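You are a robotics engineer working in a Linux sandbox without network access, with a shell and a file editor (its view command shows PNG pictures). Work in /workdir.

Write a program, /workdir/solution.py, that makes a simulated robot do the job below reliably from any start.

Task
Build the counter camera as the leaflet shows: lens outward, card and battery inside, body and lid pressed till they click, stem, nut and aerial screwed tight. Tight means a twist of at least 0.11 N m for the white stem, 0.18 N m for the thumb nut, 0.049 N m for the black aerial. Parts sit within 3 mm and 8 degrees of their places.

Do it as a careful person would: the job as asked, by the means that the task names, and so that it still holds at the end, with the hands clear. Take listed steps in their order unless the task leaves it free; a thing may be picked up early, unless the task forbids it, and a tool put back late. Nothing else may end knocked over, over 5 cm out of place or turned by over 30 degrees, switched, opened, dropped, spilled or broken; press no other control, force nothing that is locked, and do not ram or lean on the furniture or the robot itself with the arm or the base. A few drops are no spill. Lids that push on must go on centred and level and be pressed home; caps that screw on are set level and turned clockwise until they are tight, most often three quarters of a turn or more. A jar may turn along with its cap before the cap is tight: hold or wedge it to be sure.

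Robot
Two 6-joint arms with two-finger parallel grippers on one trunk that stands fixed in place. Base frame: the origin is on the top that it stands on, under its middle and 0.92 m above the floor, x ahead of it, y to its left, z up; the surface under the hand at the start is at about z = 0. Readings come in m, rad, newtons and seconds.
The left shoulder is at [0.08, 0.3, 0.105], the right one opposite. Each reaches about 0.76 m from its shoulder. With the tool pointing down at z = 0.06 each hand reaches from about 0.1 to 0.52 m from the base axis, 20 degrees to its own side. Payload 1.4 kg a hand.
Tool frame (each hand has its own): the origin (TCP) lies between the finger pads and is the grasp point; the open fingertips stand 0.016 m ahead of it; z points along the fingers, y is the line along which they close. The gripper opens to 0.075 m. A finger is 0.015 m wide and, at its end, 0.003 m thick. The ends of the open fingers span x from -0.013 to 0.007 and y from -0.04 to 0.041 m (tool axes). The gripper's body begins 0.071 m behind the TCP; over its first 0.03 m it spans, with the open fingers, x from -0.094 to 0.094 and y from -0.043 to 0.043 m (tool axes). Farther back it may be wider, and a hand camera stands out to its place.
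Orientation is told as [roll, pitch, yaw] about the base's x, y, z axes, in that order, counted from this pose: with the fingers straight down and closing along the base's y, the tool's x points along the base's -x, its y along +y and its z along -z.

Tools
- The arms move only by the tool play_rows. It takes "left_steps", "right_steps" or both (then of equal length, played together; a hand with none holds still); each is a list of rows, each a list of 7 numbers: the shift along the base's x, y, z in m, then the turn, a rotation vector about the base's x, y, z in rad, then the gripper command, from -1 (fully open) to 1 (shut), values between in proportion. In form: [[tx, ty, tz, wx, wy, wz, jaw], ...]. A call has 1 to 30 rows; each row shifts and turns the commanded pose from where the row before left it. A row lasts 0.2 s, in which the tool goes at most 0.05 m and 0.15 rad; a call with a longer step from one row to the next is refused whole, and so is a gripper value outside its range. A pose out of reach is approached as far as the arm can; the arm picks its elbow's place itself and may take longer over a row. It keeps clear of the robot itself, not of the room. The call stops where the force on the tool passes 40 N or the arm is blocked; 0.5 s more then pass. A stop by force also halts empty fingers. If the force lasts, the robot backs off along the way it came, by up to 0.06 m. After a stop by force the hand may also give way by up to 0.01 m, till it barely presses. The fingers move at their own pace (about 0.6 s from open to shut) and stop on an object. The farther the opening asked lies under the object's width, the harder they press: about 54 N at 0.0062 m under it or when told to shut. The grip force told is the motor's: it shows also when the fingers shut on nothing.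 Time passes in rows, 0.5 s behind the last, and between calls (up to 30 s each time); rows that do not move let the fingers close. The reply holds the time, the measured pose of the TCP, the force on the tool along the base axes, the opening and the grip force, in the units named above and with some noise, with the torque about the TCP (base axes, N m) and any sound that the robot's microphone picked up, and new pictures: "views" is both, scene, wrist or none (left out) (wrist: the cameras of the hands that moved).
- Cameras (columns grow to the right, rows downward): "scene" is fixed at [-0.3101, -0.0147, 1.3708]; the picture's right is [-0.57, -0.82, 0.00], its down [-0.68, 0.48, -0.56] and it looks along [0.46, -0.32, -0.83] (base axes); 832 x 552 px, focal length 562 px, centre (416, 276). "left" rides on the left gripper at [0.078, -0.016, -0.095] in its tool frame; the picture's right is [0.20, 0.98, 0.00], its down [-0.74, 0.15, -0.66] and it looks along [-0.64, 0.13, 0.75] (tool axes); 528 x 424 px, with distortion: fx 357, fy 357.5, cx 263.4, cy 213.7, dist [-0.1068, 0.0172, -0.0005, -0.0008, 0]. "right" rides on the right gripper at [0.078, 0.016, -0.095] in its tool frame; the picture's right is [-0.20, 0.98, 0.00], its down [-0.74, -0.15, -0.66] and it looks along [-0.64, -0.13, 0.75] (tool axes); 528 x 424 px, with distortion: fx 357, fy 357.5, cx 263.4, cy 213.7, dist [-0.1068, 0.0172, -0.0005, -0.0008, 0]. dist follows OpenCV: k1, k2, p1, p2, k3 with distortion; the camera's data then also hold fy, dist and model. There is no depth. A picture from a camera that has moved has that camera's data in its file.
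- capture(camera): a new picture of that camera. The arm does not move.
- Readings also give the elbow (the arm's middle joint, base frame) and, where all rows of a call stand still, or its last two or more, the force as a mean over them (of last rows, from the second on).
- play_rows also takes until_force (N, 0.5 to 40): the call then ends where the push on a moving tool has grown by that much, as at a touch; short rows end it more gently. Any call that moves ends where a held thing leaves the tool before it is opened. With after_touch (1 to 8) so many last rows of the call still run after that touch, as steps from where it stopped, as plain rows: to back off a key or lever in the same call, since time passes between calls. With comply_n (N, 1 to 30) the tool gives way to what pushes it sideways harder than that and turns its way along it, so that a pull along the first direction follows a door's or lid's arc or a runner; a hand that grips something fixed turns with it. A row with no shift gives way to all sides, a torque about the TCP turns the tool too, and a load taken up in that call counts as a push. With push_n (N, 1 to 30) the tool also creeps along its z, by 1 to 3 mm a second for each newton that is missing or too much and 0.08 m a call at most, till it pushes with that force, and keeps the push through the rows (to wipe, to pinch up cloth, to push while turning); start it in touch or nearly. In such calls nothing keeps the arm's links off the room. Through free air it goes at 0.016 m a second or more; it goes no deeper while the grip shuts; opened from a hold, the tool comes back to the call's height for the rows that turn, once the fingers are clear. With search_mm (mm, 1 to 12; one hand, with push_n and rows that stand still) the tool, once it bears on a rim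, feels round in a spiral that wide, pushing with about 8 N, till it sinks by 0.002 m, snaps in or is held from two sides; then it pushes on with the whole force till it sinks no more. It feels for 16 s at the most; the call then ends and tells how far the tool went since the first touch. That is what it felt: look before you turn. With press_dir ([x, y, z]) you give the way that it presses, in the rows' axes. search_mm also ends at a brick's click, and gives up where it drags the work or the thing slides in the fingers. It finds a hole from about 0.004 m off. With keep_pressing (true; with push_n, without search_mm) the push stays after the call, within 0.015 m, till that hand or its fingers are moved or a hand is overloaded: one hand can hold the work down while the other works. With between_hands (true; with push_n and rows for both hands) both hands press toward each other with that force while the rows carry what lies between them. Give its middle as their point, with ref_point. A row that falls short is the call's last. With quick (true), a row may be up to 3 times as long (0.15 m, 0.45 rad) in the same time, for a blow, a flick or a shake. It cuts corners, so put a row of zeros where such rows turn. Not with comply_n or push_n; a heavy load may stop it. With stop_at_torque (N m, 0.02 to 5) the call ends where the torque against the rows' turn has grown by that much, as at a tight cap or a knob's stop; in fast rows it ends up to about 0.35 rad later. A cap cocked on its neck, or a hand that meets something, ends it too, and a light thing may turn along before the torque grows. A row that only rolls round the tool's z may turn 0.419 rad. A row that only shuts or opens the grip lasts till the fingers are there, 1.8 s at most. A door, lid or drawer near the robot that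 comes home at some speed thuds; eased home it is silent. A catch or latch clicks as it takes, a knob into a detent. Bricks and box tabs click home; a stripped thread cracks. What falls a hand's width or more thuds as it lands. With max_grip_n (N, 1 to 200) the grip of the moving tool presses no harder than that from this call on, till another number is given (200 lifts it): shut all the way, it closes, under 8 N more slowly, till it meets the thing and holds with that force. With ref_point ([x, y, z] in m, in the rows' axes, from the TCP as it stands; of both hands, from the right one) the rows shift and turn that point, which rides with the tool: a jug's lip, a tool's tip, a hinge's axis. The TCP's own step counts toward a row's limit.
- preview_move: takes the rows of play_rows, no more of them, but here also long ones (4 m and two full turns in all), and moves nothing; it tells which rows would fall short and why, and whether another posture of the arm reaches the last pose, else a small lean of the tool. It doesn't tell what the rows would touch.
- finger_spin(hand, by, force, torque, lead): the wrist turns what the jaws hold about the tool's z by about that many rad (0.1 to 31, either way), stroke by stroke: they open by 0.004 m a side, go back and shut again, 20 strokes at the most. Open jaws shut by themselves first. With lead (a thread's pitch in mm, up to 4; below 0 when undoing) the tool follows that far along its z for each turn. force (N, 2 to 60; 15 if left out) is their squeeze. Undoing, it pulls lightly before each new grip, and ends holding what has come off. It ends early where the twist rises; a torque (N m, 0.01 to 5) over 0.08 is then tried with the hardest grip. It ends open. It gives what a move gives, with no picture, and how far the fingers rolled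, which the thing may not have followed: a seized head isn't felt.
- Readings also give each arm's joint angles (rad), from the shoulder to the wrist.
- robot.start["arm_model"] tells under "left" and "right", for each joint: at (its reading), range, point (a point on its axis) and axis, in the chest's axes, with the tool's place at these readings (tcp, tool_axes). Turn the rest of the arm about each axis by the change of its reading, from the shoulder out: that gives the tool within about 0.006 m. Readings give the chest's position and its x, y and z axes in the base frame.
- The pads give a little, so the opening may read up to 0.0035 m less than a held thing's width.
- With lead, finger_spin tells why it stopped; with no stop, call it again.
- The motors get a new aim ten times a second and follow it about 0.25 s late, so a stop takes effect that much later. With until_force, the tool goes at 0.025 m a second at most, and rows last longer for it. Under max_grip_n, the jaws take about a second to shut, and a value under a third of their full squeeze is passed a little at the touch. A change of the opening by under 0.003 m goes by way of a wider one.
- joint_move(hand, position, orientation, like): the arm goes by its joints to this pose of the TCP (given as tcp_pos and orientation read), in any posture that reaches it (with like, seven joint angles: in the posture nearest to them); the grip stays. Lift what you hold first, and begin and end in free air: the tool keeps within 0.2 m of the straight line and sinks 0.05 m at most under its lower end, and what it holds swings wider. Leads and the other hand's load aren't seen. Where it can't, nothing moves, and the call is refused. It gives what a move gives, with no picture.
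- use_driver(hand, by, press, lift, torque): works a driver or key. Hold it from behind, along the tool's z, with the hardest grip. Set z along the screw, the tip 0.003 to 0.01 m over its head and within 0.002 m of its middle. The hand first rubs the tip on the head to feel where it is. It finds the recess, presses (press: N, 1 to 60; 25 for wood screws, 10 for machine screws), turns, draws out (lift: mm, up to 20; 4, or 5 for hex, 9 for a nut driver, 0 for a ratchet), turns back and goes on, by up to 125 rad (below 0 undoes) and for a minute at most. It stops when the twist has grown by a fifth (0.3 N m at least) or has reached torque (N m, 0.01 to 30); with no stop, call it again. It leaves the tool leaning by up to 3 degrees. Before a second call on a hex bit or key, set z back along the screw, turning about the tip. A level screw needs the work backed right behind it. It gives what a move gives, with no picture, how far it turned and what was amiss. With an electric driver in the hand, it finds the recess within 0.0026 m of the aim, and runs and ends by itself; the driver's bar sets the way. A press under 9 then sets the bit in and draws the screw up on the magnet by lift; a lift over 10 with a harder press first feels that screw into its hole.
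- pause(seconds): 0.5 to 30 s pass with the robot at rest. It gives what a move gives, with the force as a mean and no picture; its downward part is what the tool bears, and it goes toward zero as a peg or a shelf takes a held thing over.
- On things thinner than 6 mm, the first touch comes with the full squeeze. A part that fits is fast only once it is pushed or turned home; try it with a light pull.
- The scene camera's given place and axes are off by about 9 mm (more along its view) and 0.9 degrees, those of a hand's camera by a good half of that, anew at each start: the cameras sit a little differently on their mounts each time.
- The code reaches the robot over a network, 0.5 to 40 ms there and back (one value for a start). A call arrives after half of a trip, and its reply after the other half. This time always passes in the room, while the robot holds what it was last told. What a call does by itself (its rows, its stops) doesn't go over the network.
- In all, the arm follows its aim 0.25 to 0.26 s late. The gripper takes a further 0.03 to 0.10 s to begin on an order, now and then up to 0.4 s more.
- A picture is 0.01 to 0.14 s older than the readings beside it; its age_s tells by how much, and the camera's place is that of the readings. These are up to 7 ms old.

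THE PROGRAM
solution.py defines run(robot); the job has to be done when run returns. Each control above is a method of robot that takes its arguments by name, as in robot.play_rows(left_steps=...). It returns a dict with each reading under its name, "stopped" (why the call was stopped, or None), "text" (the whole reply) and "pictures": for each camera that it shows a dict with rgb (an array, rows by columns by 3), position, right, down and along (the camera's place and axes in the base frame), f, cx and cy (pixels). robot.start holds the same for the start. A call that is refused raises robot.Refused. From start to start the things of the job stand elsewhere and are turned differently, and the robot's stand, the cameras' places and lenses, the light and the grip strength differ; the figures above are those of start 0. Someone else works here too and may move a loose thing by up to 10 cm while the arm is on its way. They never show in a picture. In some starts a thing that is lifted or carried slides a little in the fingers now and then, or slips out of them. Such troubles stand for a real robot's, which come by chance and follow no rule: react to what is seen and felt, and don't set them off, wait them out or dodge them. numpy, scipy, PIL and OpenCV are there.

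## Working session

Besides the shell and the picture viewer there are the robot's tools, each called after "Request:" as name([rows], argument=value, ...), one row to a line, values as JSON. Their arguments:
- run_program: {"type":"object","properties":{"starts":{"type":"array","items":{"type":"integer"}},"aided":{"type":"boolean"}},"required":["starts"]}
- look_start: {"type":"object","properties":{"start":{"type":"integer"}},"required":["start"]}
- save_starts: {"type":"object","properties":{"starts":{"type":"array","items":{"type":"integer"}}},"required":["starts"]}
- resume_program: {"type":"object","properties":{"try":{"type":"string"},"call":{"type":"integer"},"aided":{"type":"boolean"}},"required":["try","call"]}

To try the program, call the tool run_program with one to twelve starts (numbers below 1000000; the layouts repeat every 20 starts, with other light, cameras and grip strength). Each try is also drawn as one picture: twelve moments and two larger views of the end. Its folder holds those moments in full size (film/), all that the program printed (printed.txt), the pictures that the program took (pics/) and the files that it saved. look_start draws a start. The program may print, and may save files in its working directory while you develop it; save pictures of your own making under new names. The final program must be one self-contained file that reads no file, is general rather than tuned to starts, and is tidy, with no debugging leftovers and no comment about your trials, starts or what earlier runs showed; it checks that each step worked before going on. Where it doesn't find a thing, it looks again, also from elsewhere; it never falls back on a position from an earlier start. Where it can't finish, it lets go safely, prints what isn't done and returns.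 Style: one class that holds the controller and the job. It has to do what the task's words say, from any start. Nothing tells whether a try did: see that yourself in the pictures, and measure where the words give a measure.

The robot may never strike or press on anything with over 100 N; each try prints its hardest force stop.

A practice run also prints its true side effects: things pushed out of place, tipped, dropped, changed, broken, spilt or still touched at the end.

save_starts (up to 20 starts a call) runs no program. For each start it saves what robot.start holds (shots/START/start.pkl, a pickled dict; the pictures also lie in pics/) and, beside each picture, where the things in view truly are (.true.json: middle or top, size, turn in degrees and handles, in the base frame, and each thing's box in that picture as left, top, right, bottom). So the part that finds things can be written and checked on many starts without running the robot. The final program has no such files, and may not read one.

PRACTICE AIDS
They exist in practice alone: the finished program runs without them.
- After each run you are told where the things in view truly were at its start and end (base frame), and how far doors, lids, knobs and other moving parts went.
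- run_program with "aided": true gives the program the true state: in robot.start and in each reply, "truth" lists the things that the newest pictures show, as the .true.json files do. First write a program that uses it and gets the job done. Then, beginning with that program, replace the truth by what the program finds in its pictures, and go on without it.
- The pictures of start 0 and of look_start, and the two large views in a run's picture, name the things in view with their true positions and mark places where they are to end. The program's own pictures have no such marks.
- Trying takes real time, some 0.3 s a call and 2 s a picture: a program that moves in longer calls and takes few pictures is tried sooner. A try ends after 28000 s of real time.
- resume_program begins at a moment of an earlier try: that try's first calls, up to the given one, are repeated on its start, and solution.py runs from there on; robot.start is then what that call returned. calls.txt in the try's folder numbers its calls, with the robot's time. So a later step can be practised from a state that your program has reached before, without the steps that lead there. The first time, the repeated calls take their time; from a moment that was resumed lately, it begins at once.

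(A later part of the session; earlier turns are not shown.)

```bash
cd /workdir; cat src/b_find.py; cat devx.py
```

```text
    # ------------------------------------------------------------ finding

    def is_lost(self, name):
        return self.trust.get(self.root(name), 1) <= 0

    def balance(self, hand, pic, screens):
        """Tells a picture's tints against those of the bare counter."""
        bare = self.unhidden(pic, place(inv(self.where((hand, 'camera'))), COUNTER), screens)
        samples = self.arms[hand].counter_tints
        if len(bare) > 25:
            samples.append(np.median(sample(pic.tints, project(pic, bare)), axis=0))
        pic.tints -= np.median(samples[-1 if len(bare) > 80 else -5:] or pic.tints.reshape(-1, 3), axis=0)

    def unhidden(self, pic, points, screens, name=None):
        points, screen = points[in_view(pic, points)], self.screen_for(name, screens)
        return points[~behind_solids(points, screen.planes).any(1) & ~behind_balls(points, screen.balls)]

    def colour_check(self, name, pic, frame, screens):
        """What share of a thing would show at a pose in camera axes, and how much of that has its colour."""
        points = self.unhidden(pic, place(frame, SHAPES[name].inner), screens, name)
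        match = likeness(name, sample(pic.tints, project(pic, points))).mean() if len(points) else 0
        return len(points) / len(SHAPES[name].inner), match

    def review(self, hand, pic, fits, screens):
        """Raises the trust in the places of things that a picture bears out, and lowers it for those it belies."""
        for name in self.known:
            if self.parent[name] is not None:
                continue
            needed = .55 if self.trust[name] >= 2 else RECOGNISED
            if any(fits[rider].good and fits[rider].quality > needed for rider in self.riders(name) if rider in fits):
                self.trust[name] = min(max(self.trust[name], 0) + 1, 4)
            elif name in fits:
                shown, match = self.colour_check(name, pic, self.relation(name, (hand, 'camera'))[0], screens)
                if shown > .4 and (self.trust[name] < 2 or fits[name].quality < .45):
                    self.trust[name] -= 4 if match < .12 else 1

    def settled(self, name):
        """The things whose places stand firm while this one is searched for."""
        return [other for other in self.known if other not in (name, RIVALS.get(name)) and not self.is_lost(other)]

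    def explained(self, name, hand, pic):
        """The pixels that show the fingers or a settled thing."""
        back = inv(self.where((hand, 'camera')))
        mask = silhouette(pic, self.form(hand), back @ self.where(hand))
        mask[int(.87 * len(mask)):] = True
        for other in self.settled(name):
            covered = silhouette(pic, SHAPES[other], back @ self.where(other))
            mask[covered] |= likeness(other, pic.tints[covered]) > .3
        return mask

    def may_stand(self, name, frames):
        """Which poses of a thing lie on a free part of the counter."""
        middles = place(frames, SHAPES[name].middle[None])[..., 0, :]
        free = (np.abs(middles[..., 1]) < .55) & (middles[..., 0] > .03) & (middles[..., 0] < .7)
        if name == 'leaflet':
            return free & (frames[..., 0, 1] > .97)
        free &= middles[..., 0] < .6
        for other in self.settled(name):
            if other != 'board' and (name, other) != ('card', 'block'):
                free &= distances(SHAPES[other], self.where(other), middles) > 0
        return free

    def evidence(self, name, pic, explained):
        """For each pixel, how much it speaks for a thing: a patch of its colour, not much larger than it is."""
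        match = likeness(name, pic.tints) * ~explained
        size = int(SHAPES[name].radius * pic.focal[0] / (150 * MM))
        match = cv2.morphologyEx(match, cv2.MORPH_CLOSE, np.ones((min(size // 5 + 1, 31),) * 2))
        around = cv2.blur(match, (2 * size, 2 * size), borderType=cv2.BORDER_CONSTANT) * (size < 200)
        return np.where(explained, np.maximum(match - .3, 0), match - .3 - .8 * around)

    def guesses(self, name, hand, pic):
        """A few poses on the counter at which a thing would cover a patch of its own colour."""
        form, camera, draw = SHAPES[name], self.where((hand, 'camera')), self.random
        evidence = self.evidence(name, pic, self.explained(name, hand, pic))
        pixels = np.argwhere(evidence > .1)[:, ::-1]
        if len(pixels) < 30:
            return []

        def score(frames):
            points = place(inv(camera) @ frames, form.inner).reshape(-1, len(form.inner), 3)
            values = sample(evidence, project(pic, points))[..., 0] * in_view(pic, points)
            if name == 'leaflet':
                facing = unit(np.cross(points[:, 1] - points[:, 0], points[:, 2] - points[:, 0]))
                values = values * np.abs(points @ facing[..., None])[..., 0] * .15 / norm(points, axis=2) ** 3
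            return np.where(self.may_stand(name, frames), values.mean(1).reshape(frames.shape[:-2]), -1)

        count = 4000
        frames = yawed(draw.uniform(0, 2 * np.pi, count)) @ draw.choice(self.rests(name), count)
        anchors = place(frames, draw.choice(form.inner, (count, 1)))[:, 0]
        sight = rays(pic, draw.choice(pixels, count)) @ camera[:3, :3].T
        lengths = (anchors[:, 2] - camera[2, 3]) / np.minimum(sight[:, 2], -1e-6)
        frames[:, :3, 3] += camera[:3, 3] + sight * lengths[:, None] - anchors
        frames = frames[(lengths > .08) & (lengths < .45) & self.may_stand(name, frames)][:1500]
        if not len(frames):
            return []
        frames, seeds = frames[np.argsort(-score(frames))], []
        while len(frames) and len(seeds) < 8:
            seeds.append(frames[0])
            middles = place(frames, form.middle[None])[:, 0]
            frames = frames[norm(middles - middles[0], axis=1) > .6 * form.girth]
        seeds = np.array(seeds)
        for scale in form.girth * np.array([.2, .15, .1, .06, .04, .02]):
            dx, dy, dz = draw.normal(size=(3, len(seeds), 40, 1)) * scale * (np.arange(40) > 0)[:, None]
            middles = place(seeds, form.middle[None])
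            trials = pose(middles + dx * X + dy * Y, 1.5 * dz / form.radius * Z) @ pose(-middles) @ seeds[:, None]
            seeds = trials[np.arange(len(seeds)), score(trials).argmax(1)]
        scores, kept = score(seeds), []
        for k in np.argsort(-scores):
            if scores[k] > .04 and all(norm(gap(seeds[k], other)[:3]) > .4 * form.girth for other in kept):
                kept.append(seeds[k])
        return kept[:3]

    def rests(self, name):
        return [np.eye(4)]

    def suppose(self, name, hand, pic, screens, guess):
        """Fits a thing to a picture in each of the turns in which it looks like a guess; returns the credible fits."""
        form, back = SHAPES[name], inv(self.where((hand, 'camera')))
        middle, fits = place(guess, form.middle[None])[0], []
        around = middle * (1, 1, 0) + yawed(spaced(0, 2 * np.pi, 24))[:, :3, 0] * (.7 * form.girth + 6 * MM)
        blue = likeness('board', sample(pic.tints, project(pic, place(back, around)))).mean()
        deviation = np.r_[(2 + 40 * form.radius,) * 2, .3, 2, 2, 150 * (name not in ROUND)]
        if name in SEATS and name != 'body' and blue > .1:
            eye = inv(back)[:3, 3]
            guess = pose((eye - middle) * (8 * MM - min(guess[2, 3], 8 * MM)) / (eye - middle)[2]) @ guess
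            middle, deviation[2:5] = place(guess, form.middle[None])[0], (4, *[150 if middle[2] < 15 * MM else 20] * 2)
        for turn in np.linspace(0, 2 * np.pi, LOOK_ALIKES.get(name, 1), endpoint=False):
            frame = pose(middle, turn * Z) @ pose(-middle) @ guess
            about = inv(frame) @ pose(middle)
            fit = self.fit(name, hand, pic, screens, guess=Record(frame=frame, spread=noise(deviation, about)))
            if fit is not None:
                fit.shown, match = self.colour_check(name, pic, fit.frame, screens)
                fit.merit = fit.quality - 5 / fit.count - .005 * fit.surprise
                fit.supposed, fit.deviation, fit.about = frame, np.r_[40, 40, deviation[2:] * (1, 1, 1, 2)], about
                if match > .25 and fit.good and (name != 'leaflet' or self.shows_side(pic, fit)):
                    fits.append(fit)
        return fits

    @staticmethod
    def shows_side(pic, fit):
        """Whether a fit of the leaflet takes in one of its sides, and not just lines that are printed on it."""
        inside, outside = (likeness('leaflet', sample(pic.tints, fit.seen.pixels + k * fit.seen.normal))
                           for k in (-6, 8))
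        return (fit.hits & (np.abs(fit.seen.tangent[:, 0]) < .5) & (inside > outside + .3)).sum() > 7

    def adopt(self, name, hand, fit):
        """Takes a fit to show where a thing stands; a round foot is taken to have kept its turn."""
        turn = heading(inv(fit.supposed) @ self.where(name)) if name == 'foot' else 0
        self.believe(name, None, fit.supposed, fit.deviation, fit.about)
        self.absorb(name, hand, fit)
        self.turn_frame(name, turn)
        self.trust[name] = 1

    def search_bearing(self, hand, pic):
        """Searches a picture for the way in which the arm points from the stem, with all that it carries."""
        name, before, merits = 'body' if 'body' in self.mounted else 'arm', self.value['arm'], {0: RECOGNISED - .05}
        swing = (0, 0, 0, 0, 0, 130)
        for turn in np.arange(1, 24) * 15 * DEG:
            self.value['arm'] = yawed(turn) @ before
            fit = self.fit(name, hand, pic, self.screens(hand), self.doubts('arm', swing, BOSS))
            if fit is not None and fit.good:
                merits[turn] = fit.quality - 5 / fit.count - .005 * fit.surprise
        turn = max(merits, key=merits.get)
        self.value['arm'] = yawed(turn) @ before
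        if turn:
            self.loosen('arm', swing, BOSS)
            self.study(hand, pic)

    def search(self, hand, pic, fits):
        """Searches a picture for the things whose places are not known, or whose turn it does not bear out."""
        swinging = [fits[name] for name in self.riders('arm') if name in fits and name in self.mounted]
        if swinging and not any(fit.good for fit in swinging) and not self.is_lost('foot'):
            self.search_bearing(hand, pic)
        for name in COLOURS:
            askew = name in LOOK_ALIKES and name in fits and fits[name].quality < .8 and fits[name].count > 50
            if self.parent[name] is not None or not (self.is_lost(name) or askew):
                continue
            planes, balls = self.screens(hand)
            screens = {key: planes[key] for key in self.settled(name) + list(SIDE)}, balls
            guesses = self.guesses(name, hand, pic) if self.is_lost(name) else [self.where(name)]
            found = [fit for guess in guesses for fit in self.suppose(name, hand, pic, screens, guess)]
            best = max(found, key=lambda fit: fit.merit, default=None)
            if best is None or best.merit < RECOGNISED - .05 or best.shown < LEAST_SHOWN.get(name, .75):
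                continue
            points = place(self.where((hand, 'camera')) @ best.frame, SHAPES[name].inner)
            ousted = [other for other in (name, RIVALS.get(name)) if other in self.known and not self.is_lost(other)
                      and distances(SHAPES[other], self.where(other), points).min() < 0]
            if all(other in fits and self.parent[other] is None and best.merit > fits[other].quality for other in ousted):
                for other in ousted:
                    self.known.remove(other)
                    self.trust[other] = 0
                self.adopt(name, hand, best)
"""development hooks: logging, truth, overlays, snapshots"""
import os
os.environ.setdefault('OMP_NUM_THREADS','1');os.environ.setdefault('OPENBLAS_NUM_THREADS','1')
import sys,pickle,time,traceback,builtins
sys.path.insert(0,'/workdir')
import sol
from sol import *
cv2.setNumThreads(1)
np.set_printoptions(linewidth=220,suppress=True,precision=1)
NAMES={'round black foot':'foot','grey arm':'arm','red memory card':'card','orange battery':'battery','white stem':'stem','thumb nut':'nut','white camera body':'body','grey lid':'lid','black aerial':'aerial','blue parts board':'board','blue parts block':'block','camera leaflet':'leaflet'}
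def say(*a):
    with open('log.txt','a') as f: builtins.print(*a,file=f)
def _print(*a):
    say('PRINT',*a)
    if not str(a[0]).startswith('Setback'):builtins.print(*a)
sol.print=_print
def tpose(t): return pose(t['centre'],Z*np.radians(t['yaw']))@lifted(-t['size'][2]/2)
class Dev(CameraBuilder):
    n=0;truth={};t=0;pics=True
    def call(s,tool,**k):
        try:r=super().call(tool,**k)
        except s.robot.Refused as e:
            s.n+=1;say('#%d'%s.n,'REFUSED',tool,str(e)[:200]);raise
        s.n+=1;s.t=r.get('t',s.t)
        for o in r.get('truth',[]):
            if o['name'] in NAMES:
                n=NAMES[o['name']];old=s.truth.get(n);s.truth={**s.truth,n:o}
                if old and s.parent[n] is None and (norm(np.subtract(old['centre'],o['centre']))>.008 or abs(old['tilt']-o['tilt'])>10):say('MOVED',s.n,n,old['centre'],old['yaw'],o['centre'],o['yaw'],o['tilt'])
        if tool=='capture':return r
        extra=[l for l in r['text'].split('\n') if l.strip() and not any(l.startswith(a) for a in('t:','left_','right_','chest','left joints','right joints'))]
        hs=[h for h in SIDE if h+'_steps' in k or k.get('hand')==h]
        o={a:(round(float(b),3) if isinstance(b,float) else b) for a,b in k.items() if 'steps' not in a and a not in('hand','position','orientation','like','press_dir')}
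        ex=' | '.join(extra).replace('the commanded pose is now the measured one','cm').replace('stopped in row','STOP').replace(' hand)',')')[:300]
        say('#%d'%s.n,'t%.0f'%s.t,tool[:4],*['%s n%d %s F%s M%.2f w%.1f g%.0f'%(h[0],len(k.get(h+'_steps',[])),place(s.where(h),PAD[None])[0]*1e3,np.array(r[h+'_contact_force']).round(),r[h+'_torque'][2],r[h+'_width']*1e3,r[h+'_gripper_force']) for h in hs if h+'_torque' in r],o or '',ex)
        if 'heard' in r['text']:say('HEARD',s.n,re.findall('heard: (.*)',r['text']),s.latches)
        return r
    def study(s,h,pic):
        if s.pics:
            os.makedirs('st',exist_ok=True);pickle.dump({k:(v.astype(np.float64) if k=='cov' else v) for k,v in s.__dict__.items() if k not in('robot','lens','reply','zones')}|{'reply':{k:v for k,v in s.reply.items() if k!='pictures'}},open('st/%03d.pkl'%s.n,'wb'))
        held={a.holds:s.value[a.holds] for a in s.arms.values() if a.holds};f=super().study(h,pic)
        for k,v in held.items():
            g=gap(v,s.value[k])*1e3
            if norm(g[:3])>3.5 or norm(g[3:])>100:say('SLID',s.n,k,g)
        say('#%d'%s.n,'  look',h[0],' '.join('%s:%d/%d/%d%s'%(k[:4],v.count,v.quality*100,v.surprise,('w' if v.wide else '')+('' if v.good else '!')) for k,v in f.items()))
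        if s.pics:
            im=cv2.resize(pic.rgb[...,::-1],None,fx=2,fy=2,interpolation=cv2.INTER_CUBIC);im=cv2.LUT(im,(255*(np.arange(256)/255.)**.75).astype(np.uint8))
            for k,v in f.items():
                for (a,b),hit in zip(v.seen.pixels*2+.5,v.hits):cv2.circle(im,(int(a*8),int(b*8)),9,((0,255,0) if v.good else (0,255,255)) if hit else (0,0,255),-1,cv2.LINE_AA,3)
            cv2.imwrite('ov_%03d.jpg'%s.n,im[::-1,::-1],[1,75])
        return f
    def adopt(s,name,hand,fit):
        super().adopt(name,hand,fit);say('ADOPT',s.n,s.tell(name),'merit %.2f'%fit.merit)
    def tell(s,k):
        T=s.where(k);o=s.truth.get(k);c=place(T,SHAPES[k].middle[None]*(0,0,1))[0]
        return '%s %s y%.0f t%.0f'%(k,(c*1e3).round().astype(int),heading(T)/DEG,np.arccos(min(T[2,2],1))/DEG)+(' | true %s %s %s'%([round(v*1e3) for v in o['centre']],o['yaw'],o['tilt']) if o else '')
    def snapshot(s,tag):
        pickle.dump({k:v for k,v in s.__dict__.items() if k!='robot' and k!='lens'},open('snap_%s.pkl'%tag,'wb'));say('=== snapshot',tag,'call',s.n,'t%.0f'%s.t,'cpu%.0f'%time.process_time())
    @classmethod
    def restore(c,robot,path):
        s=c.__new__(c);s.__dict__.update(pickle.load(open(path,'rb')));s.robot=robot
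        s.lens=picture(pickle.load(open('/workdir/shots/0/start.pkl','rb'))['pictures']['left']);return s
    def survey(s):
        super().survey()
        for k in s.known:say('   ',s.tell(k),'trust',s.trust[k])
    def assemble(s,name):
        s.snapshot(name);super().assemble(name);say('DONE',s.tell(name),'rise %.1f'%(s.rise(name)*1e3),s.yaws())
    def yaws(s):
        y={k:s.truth.get(k,{}).get('yaw',0) for k in SHAPES};w=lambda a,b:'%s-%s %.0f'%(a,b,wrapped(y[a]-y[b],360))
        return 'foot %.0f '%y['foot']+' '.join(w(a,b) for a,b in(('stem','foot'),('arm','stem'),('nut','stem'),('aerial','body')) if a in s.mounted)
    def retighten(s):
        s.snapshot('retighten');say('BEARINGS',np.array(s.bearings)/DEG);super().retighten();say('FINAL',s.yaws())
    def rearm(s,name,height):
        say('REARM',s.n,name,height);super().rearm(name,height)
    def choose_bearing(s):
        super().choose_bearing();say('bearing %.0f'%(heading(s.where('stem'))/DEG))
    def pick(s,h,name,k):
        g=grips(name);say('PICK',s.n,h,name,'yaw %.0f pitch %.0f'%(g.yaws[k]/DEG,g.pitches[k]/DEG));super().pick(h,name,k)
    def feel_in(s,h,a):
        n=s.arms[h].holds;m=gap(s.seat(n),s.where(n))*1e3;k=s.n;r=super().feel_in(h,a);say('FEEL',k,n,m,r,s.n-k,'->',gap(s.seat(n),s.where(n))[:3]*1e3);return r
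    def stroke(s,name,plan,q):
        r=super().stroke(name,plan,q);say('stroke',s.n,name,len(plan.tools),r,'sq%.0f rise %.1f'%(q,s.rise(name)*1e3),'foot',s.truth.get('foot',{}).get('yaw'));return r
    def back_off(s):
        s.snapshot('back%d'%s.n);super().back_off()
    def carry_on(s):
        try:
            for name in SEATS:
                if name not in s.done:s.assemble(name)
            s.retighten();_print('The camera is built.')
        except RuntimeError as e:_print('Giving up',e,s.done)
        s.stand_back()
def guard(f):
    def run(robot):
        try:f(robot)
        except BaseException:say(traceback.format_exc());builtins.print('EXC',traceback.format_exc()[-300:])
    return run
```

```bash
cd /workdir; cat src/c_motion.py src/d_plan.py
```

```text
    def look(self, *hands, searching=False):
        """Corrects the belief by a picture from each hand; tells for the things in sight whether they are borne out."""
        seen = {}
        for hand in hands:
            pic = self.snap(hand)
            fits = self.study(hand, pic)
            seen.update({name: fit.good for name, fit in fits.items()
                         if (fit.good or fit.count > 30) and not seen.get(name)})
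            if searching:
                self.search(hand, pic, fits)
        return seen

    def snap(self, hand):
        return picture(self.call('capture', camera=hand)['pictures'][hand])

    # ------------------------------------------------------------ room

    def riders(self, name):
        """A thing and all that is mounted on it."""
        return [name] + [rider for other in self.known if self.parent[other] == name for rider in self.riders(other)]

    def load(self, hand):
        """Points on all that a hand carries, in its tool frame."""
        return np.vstack([np.zeros((0, 3))] + [place(self.relation(name, hand)[0], SHAPES[name].skin)
                                               for name in self.riders(hand)[1:]])

    def surroundings(self, hand=None, without=()):
        """Shapes and poses of all that stands on the counter, less what the hand carries."""
        skipped = (self.riders(hand) if hand else []) + list(without)
        return [(SHAPES[name], self.where(name)) for name in self.known if name not in skipped] + self.zones

    def room(self, hand, q, width=None, load=None, things=None):
        """The least clearance at each posture, for the fingers with their load and for the arm."""
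        arm = self.arms[hand]
        tool, balls = self.posture(hand, np.reshape(q, (-1, 6)))
        skin = np.vstack([fingers(round(width or arm.width, 3)).skin, self.load(hand) if load is None else load])
        points = np.concatenate([balls, place(tool, skin)], 1)
        free = points[..., 2].copy()
        for form, frame in self.surroundings(hand) if things is None else things:
            free = np.minimum(free, distances(form, frame, points))
        count = len(arm.radii)
        gripper = slice(count - len(GRIPPER), count)
        upper_arm = norm(balls[:, gripper, None] - balls[:, None, :3], axis=-1) - arm.radii[:3] + 10 * MM
        free[:, gripper] = np.minimum(free[:, gripper], upper_arm.min(-1))
        return free[:, count:].min(1), (free[:, :count] - arm.radii).min(1)

    def is_sound(self, hand, q):
        """Which postures keep the wrist from locking, and lie well off those that the robot has refused."""
        away = norm(q[..., None, :] - self.arms[hand].refused, axis=-1)
        return (np.abs(q[..., 4] - np.pi / 2) < 1.22) & (away > .3).all(-1)

    def cover(self, hand, q):
        """Balls that cover an arm with its fingers and load at each posture."""
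        arm = self.arms[hand]
        tool, balls = self.posture(hand, np.reshape(q, (-1, 6)))
        skin = np.vstack([fingers(round(arm.width, 3)).skin[::9], self.load(hand)[::12]])
        return np.concatenate([balls, place(tool, skin)], 1), np.r_[arm.radii, np.full(len(skin), 8 * MM)]

    def apart(self, hand, q):
        """The clearance at each posture from the other arm and from the postures that it has claimed."""
        mate = self.arms[OTHER[hand]]
        points, radii = self.cover(hand, q)
        free = np.full(len(points), np.inf)
        others, sizes = self.cover(OTHER[hand], np.vstack([mate.q, mate.claim]))
        for centres in others:
            gaps = cdist(points.reshape(-1, 3), centres) - sizes
            free = np.minimum(free, (gaps.min(1).reshape(len(points), -1) - radii).min(1))
        return free - 8 * MM

    def claim(self, hand, postures):
        """Keeps the other arm out of the postures in which a hand is about to work."""
        arm, mate = self.arms[hand], OTHER[hand]
        self.arms[mate].claim, arm.claim = np.zeros((2, 0, 6))
        if self.apart(hand, postures).min() < 10 * MM:
            self.park(mate)
        arm.claim = np.reshape(postures, (-1, 6))

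    def between(self, start, end, step=.05):
        count = int(np.abs(end - start).max() / step) + 1
        return start + np.outer(np.arange(1, count + 1) / count, end - start)

    def route(self, hand, goal, width):
        """Postures to pass on a free way to the goal, high over the counter; None if there is none."""
        arm, things = self.arms[hand], self.surroundings(hand)
        ends, load = np.array([arm.q, goal]), self.load(hand)
        load = np.vstack([load, load[::2] - SAG * self.where(hand)[2, :3]])

        def free(q):
            return np.min([*self.room(hand, q, width, load, things), self.apart(hand, q)], axis=0)

        places, slack = self.posture(hand, ends)[0][:, :3, 3], free(ends) - 1.5 * MM

        def passable(q):
            tool = self.posture(hand, q)[0]
            away = norm(tool[:, None, :3, 3] - places, axis=2)
            needed = np.minimum((slack + .15 * away).min(1), 16 * MM)
            aside = norm(tool[:, None, :2, 3] - places[:, :2], axis=2)
            high = np.minimum((places[:, 2] + .8 * aside - 10 * MM).min(1), .12)
            return (free(q) > needed) & (tool[:, 2, 3] > high)

        def clear(start, end):
            stretch = (end - start) * min(1, .15 / np.abs(end - start).max().clip(MM))
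            legs = (start, end, .05), (start, start + stretch, .015), (end - stretch, end, .015)
            return all(passable(self.between(*leg)).all() for leg in legs)

        if clear(*ends):
            return [goal]
        raised = self.posture(hand, ends)[0][:, None] + lifted(np.linspace(.02, .12, 4)) - np.eye(4)
        above = self.joints_for(hand, raised, ends[:, None])[0].reshape(-1, 6)
        mixes = ends[0] + self.random.random((300, 1)) * (ends[1] - ends[0])
        scatter = self.random.normal(size=(300, 6)) * (.3, .35, .35, .4, .4, .5) * np.linspace(.3, 1.5, 300)[:, None]
        stops = np.vstack([above, mixes + scatter - (0, .15, .1, .1, 0, 0), REST])
        stops = stops.clip(arm.limits[0] + .08, arm.limits[1] - .08)
        stops = stops[passable(stops)]
        nodes = np.vstack([ends, stops])
        lengths = norm((nodes[:, None] - nodes) * (1.5, 1.5, 1.2, .8, .6, .4), axis=2) + .1
        checked = set()
        for _ in range(250):
            before = shortest_path(lengths, indices=0, return_predecessors=True)[1]
            way = [1]
            while way[-1] > 0:
                way.append(before[way[-1]])
            if way[-1] < 0:
                break
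            blocked = next((leg for leg in zip(way, way[1:])
                            if leg not in checked and not (clear(*nodes[list(leg)]) and not checked.add(leg))), None)
            if blocked is None:
                return list(nodes[way[-2::-1]])
            lengths[blocked] = lengths[blocked[::-1]] = np.inf
        return None

    # ------------------------------------------------------------ moving

    def call(self, tool, **arguments):
        reply = getattr(self.robot, tool)(**arguments)
        if 'left_tcp_pos' in reply:
            self.take_readings(reply)
            sounds = ' '.join(re.findall(r'heard: (.*)', reply['text']))
            self.latches += sounds.count('snap') - sounds.count('pop')
        return reply

    def rows(self, hand, postures):
        """Rows that take the commanded pose through the postures, and the pose where they end."""
        arm = self.arms[hand]
        poses = np.concatenate([[arm.aim], self.chain(hand, np.array(postures) + arm.trim).tool])
        turns = rotvec(poses[1:] @ inv(poses[:-1]))
        shifts = np.diff(poses[:, :3, 3], axis=0)
        parts = np.ceil(np.maximum(norm(shifts, axis=1) / .049, norm(turns, axis=1) / .148)).clip(1).astype(int)
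        rows = np.c_[shifts / parts[:, None], turns / parts[:, None], np.full(len(parts), 1 - 2 * arm.jaw / OPEN)]
        return np.repeat(rows, parts, axis=0), poses[-1]

    def play(self, hand, postures, **options):
        """Moves through the postures; tells whether the arm got to the end."""
        arm = self.arms[hand]
        rows, arm.aim = self.rows(hand, postures)
        for first in range(0, len(rows), 30):
            reply = self.call('play_rows', **{hand + '_steps': rows[first:first + 30].tolist()}, **options)
            if re.search('commanded pose|out of reach', reply['text']):
                arm.aim, arm.trim, arm.tied = self.read_pose(hand), np.zeros(6), False
                if 'out of reach' in reply['text']:
                    arm.refused = np.vstack([arm.refused, postures[-1]])
                if arm.holds and 'left the tool' in reply['text']:
                    self.lose(hand)
                return False
        return True

    def commanded(self, hand):
        arm = self.arms[hand]
        return self.ideal_joints(hand, arm.aim, arm.q)[0] - arm.trim

    def travel(self, hand, goal, jaw=None):
        """Takes the arm to a posture by a free way; the other arm makes room if need be, unless it is at work."""
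        arm = self.arms[hand]
        width = arm.width if arm.holds else max(arm.width, jaw or 0)
        way = self.route(hand, goal, width)
        if way is None and not len(self.arms[OTHER[hand]].claim) and self.park(OTHER[hand]):
            way = self.route(hand, goal, width)
        if way is None:
            return False
        arm.trim = np.zeros(6)
        postures, start = [], self.commanded(hand)
        for end in way:
            fine = np.vstack([start, self.between(start, end, .02)])
            tools = self.chain(hand, fine).tool
            steps = np.abs(gap(tools[:-1], tools[1:]))
            pace = np.maximum(norm(steps[:, :3], axis=1) / .04, norm(steps[:, 3:], axis=1) / .135).max() * len(steps)
            count = int(pace) + 2
            postures += list(start + np.outer(np.r_[(np.arange(1, count) - .4) / (count - .8), 1], end - start))
            start = end
        jaw = arm.jaw if arm.holds or jaw is None else jaw
        arm.jaw = max(arm.jaw, jaw)
        if not self.play(hand, postures + [goal]):
            return False
        if not arm.tied:
            self.tie(hand)
        return jaw == arm.jaw or self.set_jaw(hand, jaw)

    def tie(self, hand):
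        """Makes the commanded pose, which a stop leaves a little uncertain, a known one again."""
        arm = self.arms[hand]
        turn = Rotation.from_matrix((arm.aim @ FINGERS_DOWN)[:3, :3]).as_euler('xyz')
        with contextlib.suppress(self.robot.Refused):
            self.call('joint_move', hand=hand, position=arm.aim[:3, 3].tolist(), orientation=turn.tolist(),
                      like=self.reply[hand + '_joint angles'])
            arm.tied = True

    def park(self, hand):
        """Takes an arm out of the way; tells whether it had to move for that."""
        arm = self.arms[hand]
        arm.claim = np.zeros((0, 6))
        if norm(arm.q - REST) < .1 or self.route(hand, REST, arm.width) is None:
            return False
        return self.travel(hand, REST)

    def line(self, hand, target, step=10 * MM, **options):
        """Moves the tool straight to a true pose, or as far as it reaches; tells whether it got there."""
        start = self.commanded(hand)
        begin = self.posture(hand, start)[0]
        way = gap(begin, target)
        count = int(max(norm(way[:3]) / step, norm(way[3:]) / .1)) + 1
        shares = np.arange(1, count + 1)[:, None] / count
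        postures, margins = self.joints_for(hand, begin @ pose(shares * way[:3], shares * way[3:]), start)
        reached, (low, high) = np.cumprod(margins > -.5) > 0, self.arms[hand].limits
        return reached[0] and self.play(hand, postures[reached].clip(low + .02, high - .02), **options) and reached[-1]

    def settle(self, hand, target, point=PAD, tolerance=.8 * MM, tries=5):
        """Nudges the command till the readings put a point of the tool where the target has it."""
        arm = self.arms[hand]
        goal = self.joints_for(hand, target, arm.q)[0]
        for _ in range(tries):
            miss = place(self.where(hand), point[None]) - place(target, point[None])
            if norm(miss * (1, 1, .5)) < tolerance and norm(gap(self.where(hand), target)[3:]) < .02:
                return True
            arm.trim = (self.commanded(hand) + arm.trim - goal + .9 * (goal - arm.q)).clip(-.02, .02)
            self.play(hand, [goal])
        return False

    def bear(self, hand, posture, force, point=PAD):
        """Leans the soft arm from a posture so that a point of the tool bears straight down with that force."""
        now = self.chain(hand, posture)
        levers = np.cross(now.axes, place(now.tool, point[None])[0] - now.points)[:, 2]
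        self.arms[hand].trim = np.zeros(6)
        self.play(hand, self.between(self.commanded(hand), posture - force * levers / STIFFNESS, .012))

    def ascend(self, hand, height):
        """Raises the tool straight up, and makes up for what it falls short."""
        target = lifted(height) @ self.where(hand)
        self.line(hand, target)
        short = target[2, 3] - self.where(hand)[2, 3]
        if short > 4 * MM:
            self.line(hand, lifted(short) @ target)

    def set_jaw(self, hand, width, **options):
        self.arms[hand].jaw = min(width, OPEN)
        return self.play(hand, [self.commanded(hand)], **options)

    def wake(self):
        """Raises both hands from where they start and takes them aside."""
        for hand in SIDE:
            self.line(hand, lifted(28 * MM) @ self.where(hand))
            self.play(hand, list(self.between(self.commanded(hand), REST, .06)))
            self.tie(hand)

    # ------------------------------------------------------------ viewpoints

    def viewpoints(self, hand, point, distance, elevation, rows=(70, 150), count=900):
        """Postures with room around them from which a hand's camera sees a point."""
        draw = self.random.uniform
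        up, about = draw(*elevation, count) * DEG, draw(-np.pi, np.pi, count)
        sight = np.c_[np.cos(up) * np.cos(about), np.cos(up) * np.sin(about), -np.sin(up)]
        ray = rays(self.lens, np.c_[draw(230, 300, count), draw(*rows, count)])
        axis = np.cross(ray, sight)
        aimed = pose(turn=unit(axis) * np.arctan2(norm(axis, axis=1), (ray * sight).sum(1))[:, None])
        cameras = pose(point - sight * draw(*distance, (count, 1)), sight * draw(-np.pi, np.pi, (count, 1))) @ aimed
        tools = cameras @ inv(self.value[hand, 'camera'])
        q, margins = self.joints_for(hand, tools)
        kept = np.flatnonzero((margins > .08) & self.is_sound(hand, q) & (tools[:, 2, 3] > .1))
        if len(kept):
            kept = kept[np.min([*self.room(hand, q[kept], OPEN), self.apart(hand, q[kept])], axis=0) > 22 * MM]
        return q[kept], cameras[kept]

    def view(self, hand, name, crossed):
        """Goes to where a camera best sees a part at its seat, across the present line of sight of a hand's camera."""
        arm, seat = self.arms[hand], SEATS[name]
        point = place(self.seat(name), np.array([[*GRIPS[name].at[:2], seat.entry]]) * MM)[0]
        blind = unit((self.where((crossed, 'camera'))[:3, 3] - point) * (1, 1, .2))
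        postures, cameras = self.viewpoints(hand, point, (.13, .33), (8, 65), (40, 190), 4000)
        screens, back = self.screens(hand), self.where((hand, 'camera'))
        about = adjoint(inv(self.where(name)) @ pose(point))
        sight = cameras[:, :3, 3] - point
        crossing = norm(np.cross(unit(sight), blind), axis=1)
        order = np.argsort(norm(sight, axis=1) / .1 - 2 * crossing + .3 * norm(postures - arm.q, axis=1))[:30]
        worth = []
        for q, camera in zip(postures[order], cameras[order]):
            change = inv(camera) @ back
            planes = {key: p if key == hand else moved_planes(p, change, 0) for key, p in screens[0].items()}
            moved = planes, np.c_[place(change, screens[1][:, :3]), screens[1][:, 3]]
            blur = np.zeros((6, 6))
            for thing in (name, seat.on):
                seen = outline(self.lens, SHAPES[thing], inv(camera) @ self.where(thing), self.screen_for(thing, moved))
                rows = seen.rows[seen.rim] @ adjoint(inv(self.where(thing)) @ self.where(name)) @ about
                blur += inv(rows.T @ rows + np.diag(1 / np.square([4e-3] * 3 + [.05] * 3)))
            own = blind @ self.where(name)[:3, :3]
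            worth.append(-np.log(own @ blur[:3, :3] @ own + .1 * blur[:3, :3].trace()) - .15 * norm(q - arm.q))
        return any(self.travel(hand, postures[order[k]], OPEN) for k in np.argsort(worth)[::-1][:3])

    def glance(self, interest):
        """Looks from where a free hand sees most of the counter's cells of interest; returns the cells seen."""
        options = []
        for hand, arm in self.arms.items():
            points = self.random.choice(COUNTER, 1500, p=interest / interest.sum())
            mate = self.arms[OTHER[hand]]
            balls = self.posture(OTHER[hand], mate.q)[1]
            for q, camera in list(zip(*self.viewpoints(hand, points, (.24, .36), (45, 85), count=len(points))))[:60]:
                cells = place(inv(camera), COUNTER)
                seen = (np.abs(project(self.lens, cells) - (264, 125)) < (215, 85)).all(1) & (norm(cells, axis=1) < .4)
                seen[seen] = ~behind_balls(cells[seen], np.c_[place(inv(camera), balls), mate.radii])
                way = norm(q - arm.q)
                if way > .2:
                    options.append((interest @ seen / (2 + way) * (.2 if arm.holds else 1), hand, q, seen))
        for _, hand, q, seen in sorted(options, key=lambda option: -option[0])[:4]:
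            if self.travel(hand, q, OPEN):
                self.look(hand, searching=True)
                return seen
        for hand in SIDE:
            self.park(hand)
        return np.zeros(len(COUNTER), bool)

    def find(self, *names):
        """Looks around, first near their last places, till two pictures agree on where each of these things is."""
        unseen = np.ones(len(COUNTER))
        for _ in range(30 + 4 * len(names)):
            missing = [name for name in names if self.trust[self.root(name)] < 2]
            if not missing:
                return
            interest = unseen * (1 if any(map(self.is_lost, missing)) else 1e-3)
            for name in set(missing) & set(self.known):
                away = distances(SHAPES[name], self.where(name), COUNTER)
                near = away < away.min() + 15 * MM
                interest += 8 * unseen * (away < .11) if self.is_lost(name) else 40 * near / near.sum() * unseen ** .3
            for arm in self.arms.values():
                arm.claim = np.zeros((0, 6))
            unseen[self.glance(interest)] *= .25
        raise RuntimeError('found no ' + ' and no '.join(missing))

    def survey(self):
        """Finds all things of the job, keeping high over the counter till their places are known."""
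        with contextlib.suppress(RuntimeError):
            self.find(*SHAPES)
        self.find('leaflet', 'foot', *SEATS)
        edge = min(place(self.where(name), SHAPES[name].corners)[:, 1].min() for name in SEATS) - 30 * MM
        self.zones = [(zone, np.eye(4)) for zone in KEEP_OUT] + [(GOODS, pose(min(edge, -.28) * Y))]

    # ------------------------------------------------------------ planning

    def ease(self, hand, tools, widths, things, load=np.zeros((0, 3))):
        """How well each column of tool poses suits a hand with its jaws so wide; below 0: not at all."""
        q, margins = self.joints_for(hand, tools)
        ease = np.minimum(margins.min(0) - .05, .25) / .25
        ease[~self.is_sound(hand, q).all(0)] = -1
        widths = np.broadcast_to(widths, ease.shape)
        for width in np.unique(widths):
            chosen = np.flatnonzero((ease > 0) & (widths == width))
            if len(chosen):
                tips, arm = self.room(hand, q[:, chosen], min(width, OPEN), load, things)
                free = np.minimum((tips + 2 * MM) / (4 * MM), arm / (12 * MM)).reshape(len(tools), -1).min(0)
                ease[chosen] = np.minimum(ease[chosen], free - .4)
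        return ease

    def pick_ease(self, hand, name, frame, things):
        """How well each grip suits a part that lies at a pose."""
        ways = grips(name)
        tools = lifted(np.array([0, HOVER, max(HOVER + SAG, clearing(name))]))[:, None] @ frame @ ways.tools
        return self.ease(hand, tools, ways.widths + 2 * GAPE, things)

    def seat_ease(self, hand, name, frame, things):
        """How well each grip suits for taking a part down to its seat, in the best of its turns."""
        ways, seat = grips(name), SEATS[name]
        rises = np.array([seat.drop * MM, max(seat.hover * MM, seat.drop * MM + clearing(name))])
        ease = self.ease(hand, frame @ lifted(rises)[:, None] @ ways.tools, ways.widths + GAPE, things)
        alike = np.abs(wrapped(ways.yaws[:, None] - ways.yaws, seat.period * DEG)) < 1e-3
        return np.where(alike & (ways.pitches[:, None] == ways.pitches), ease, -1).max(1)

    def stroke_plan(self, name):
        """The hand and the tool poses, in clockwise order, for the longest stroke around a part on its seat."""
        ways, things, plans = grips(name), self.surroundings(without=[name]), []
        over, longest = clearing(name), 3 if name in self.done else 10
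        tools = pose(self.seat(name)[:3, 3]) @ lifted(np.array([0, 5 * MM, over]))[:, None] @ ways.tools
        for hand in SIDE:
            ease, access = (self.ease(hand, poses, ways.widths + 2 * GAPE, things) for poses in (tools[:2], tools[2:]))
            for pitch in np.unique(ways.pitches):
                ring = np.tile(np.flatnonzero(ways.pitches == pitch)[::-1], 2)
                for first, length in itertools.product(range(len(ALL_ROUND)), range(3, longest + 1)):
                    run = ring[first:first + length]
                    if ease[run].min() > .2 and access[run].max() > 0:
                        worth = np.log(length) + .3 * ease[run].min() + .1 * ease[run].mean() - pitch
                        plans.append(Record(hand=hand, tools=ways.tools[run], over=over, door=access[run].argmax(),
                                            worth=worth))
        require(plans, f'no hand has room to turn the {name}')
        return max(plans, key=lambda plan: plan.worth)

    def bearing_worth(self, bearing, lying):
        """How well the rest of the job goes with the arm pointing that way; lying tells how the parts can be taken."""
        frames = {'foot': pose(self.where('foot')[:3, 3], bearing * Z)}
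        stand, worth = self.surroundings(without=SEATS), 0
        for name, seat in SEATS.items():
            frames[name] = frames[seat.on] @ pose(np.multiply(seat.at, MM))
            if name in lying:
                later = list(SEATS)[list(SEATS).index(name) + 1:]
                things = stand + [(SHAPES[other], self.where(other)) for other in later]
                seated = np.array([self.seat_ease(hand, name, frames[name], things) for hand in SIDE])
                direct, relayed = (np.where(ease > 0, ease - grips(name).costs, -4).max()
                                   for ease in (np.minimum(seated, lying[name]), seated))
                aside = norm(self.where(name)[:2, 3] - frames['arm'][:2, 3] + .03 * frames['arm'][:2, 1])
                worth += max(direct, relayed - (4 if name == 'card' else .7)) - (name != 'arm') * max(0, 3 - aside / .033)
            stand = stand + [(SHAPES[name], frames[name])]
        return worth

    def choose_bearing(self):
        """Turns the frame of the round stem, and with it all later seats, the way that suits best with room to spare."""
        lying = {name: [self.pick_ease(hand, name, self.where(name), self.surroundings(without=[name])) for hand in SIDE]
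                 for name in SEATS if name not in ('stem', 'nut')}
        bearings = np.arange(24) * 15 * DEG
        worth = np.array([self.bearing_worth(bearing, lying) for bearing in bearings])
        worth = sum(weight * np.roll(worth, shift) for shift, weight in ((-1, .4), (0, 1), (1, .8), (2, .3)))
        self.turn_frame('stem', bearings[worth.argmax()] - heading(self.where('stem')))

    def turn_frame(self, name, angle):
        """Takes the frame of a symmetric thing to be turned about its axis."""
        self.value[name] = self.value[name] @ yawed(angle)

    def transfer_plan(self, name):
        """The hand and grip to take a part with, and a place to set it down on the way if it needs one."""
        things, costs = self.surroundings(without=[name]), grips(name).costs
        lying = np.array([self.pick_ease(hand, name, self.where(name), things) for hand in SIDE])
        seated = np.array([self.seat_ease(hand, name, self.seat(name), things) for hand in SIDE])

        def best(first, second):
            ease = np.minimum(first, second)
            worth = np.where(ease > 0, ease - costs, -9)
            side, choice = np.unravel_index(worth.argmax(), worth.shape)
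            return Record(hand=list(SIDE)[side], choice=choice, worth=worth.max(), relay=None)

        plans = [best(lying, seated)]
        if plans[0].worth < .1 and name != 'card':
            for spot in self.free_spots(name, things):
                relay = np.array([self.pick_ease(hand, name, spot, things) for hand in SIDE])
                plan = best(lying, relay)
                plan.relay, plan.worth = spot, min(plan.worth, best(relay, seated).worth) - .7
                plans.append(plan)
        plan = max(plans, key=lambda plan: plan.worth)
        require(plan.worth > -5, f'no hand gets the {name} to its seat')
        return plan

    def easiest(self, tools, widths, things, costs):
        """The hand and the index of the tool pose that is easiest to come down to from above."""
        tools = lifted(np.array([0, HOVER, 2.5 * HOVER]))[:, None] @ tools
        ease = np.array([self.ease(hand, tools, widths, things) for hand in SIDE])
        require(ease.max() > 0, 'no hand has room to get there')
        way = np.array([norm(gap(self.where(hand), tools[0])[:, 3:], axis=1) for hand in SIDE])
        side, choice = np.unravel_index(np.where(ease > 0, ease - costs - .05 * way, -9).argmax(), ease.shape)
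        return list(SIDE)[side], choice

    def free_spots(self, name, things, count=40):
        """Poses on the bare counter, in reach of the arms, where a part has room around it."""
        spots = np.c_[self.random.uniform((.17, -.17), (.45, .35), (600, 2)), np.zeros(600)]
        columns = spots[:, None] + np.outer([5, 40, 100, 150], MM * Z)
        free = np.min([distances(form, frame, columns).min(1) for form, frame in things], axis=0)
        spots = spots[np.argsort(-np.minimum(free - SHAPES[name].radius, 40 * MM), kind='stable')[:count]]
        return pose(spots, np.outer(self.random.uniform(0, 2 * np.pi, count), Z))

    def seat(self, name):
        """The pose of a part that sits in its place."""
        return self.where(SEATS[name].on) @ pose(np.multiply(SEATS[name].at, MM))
```

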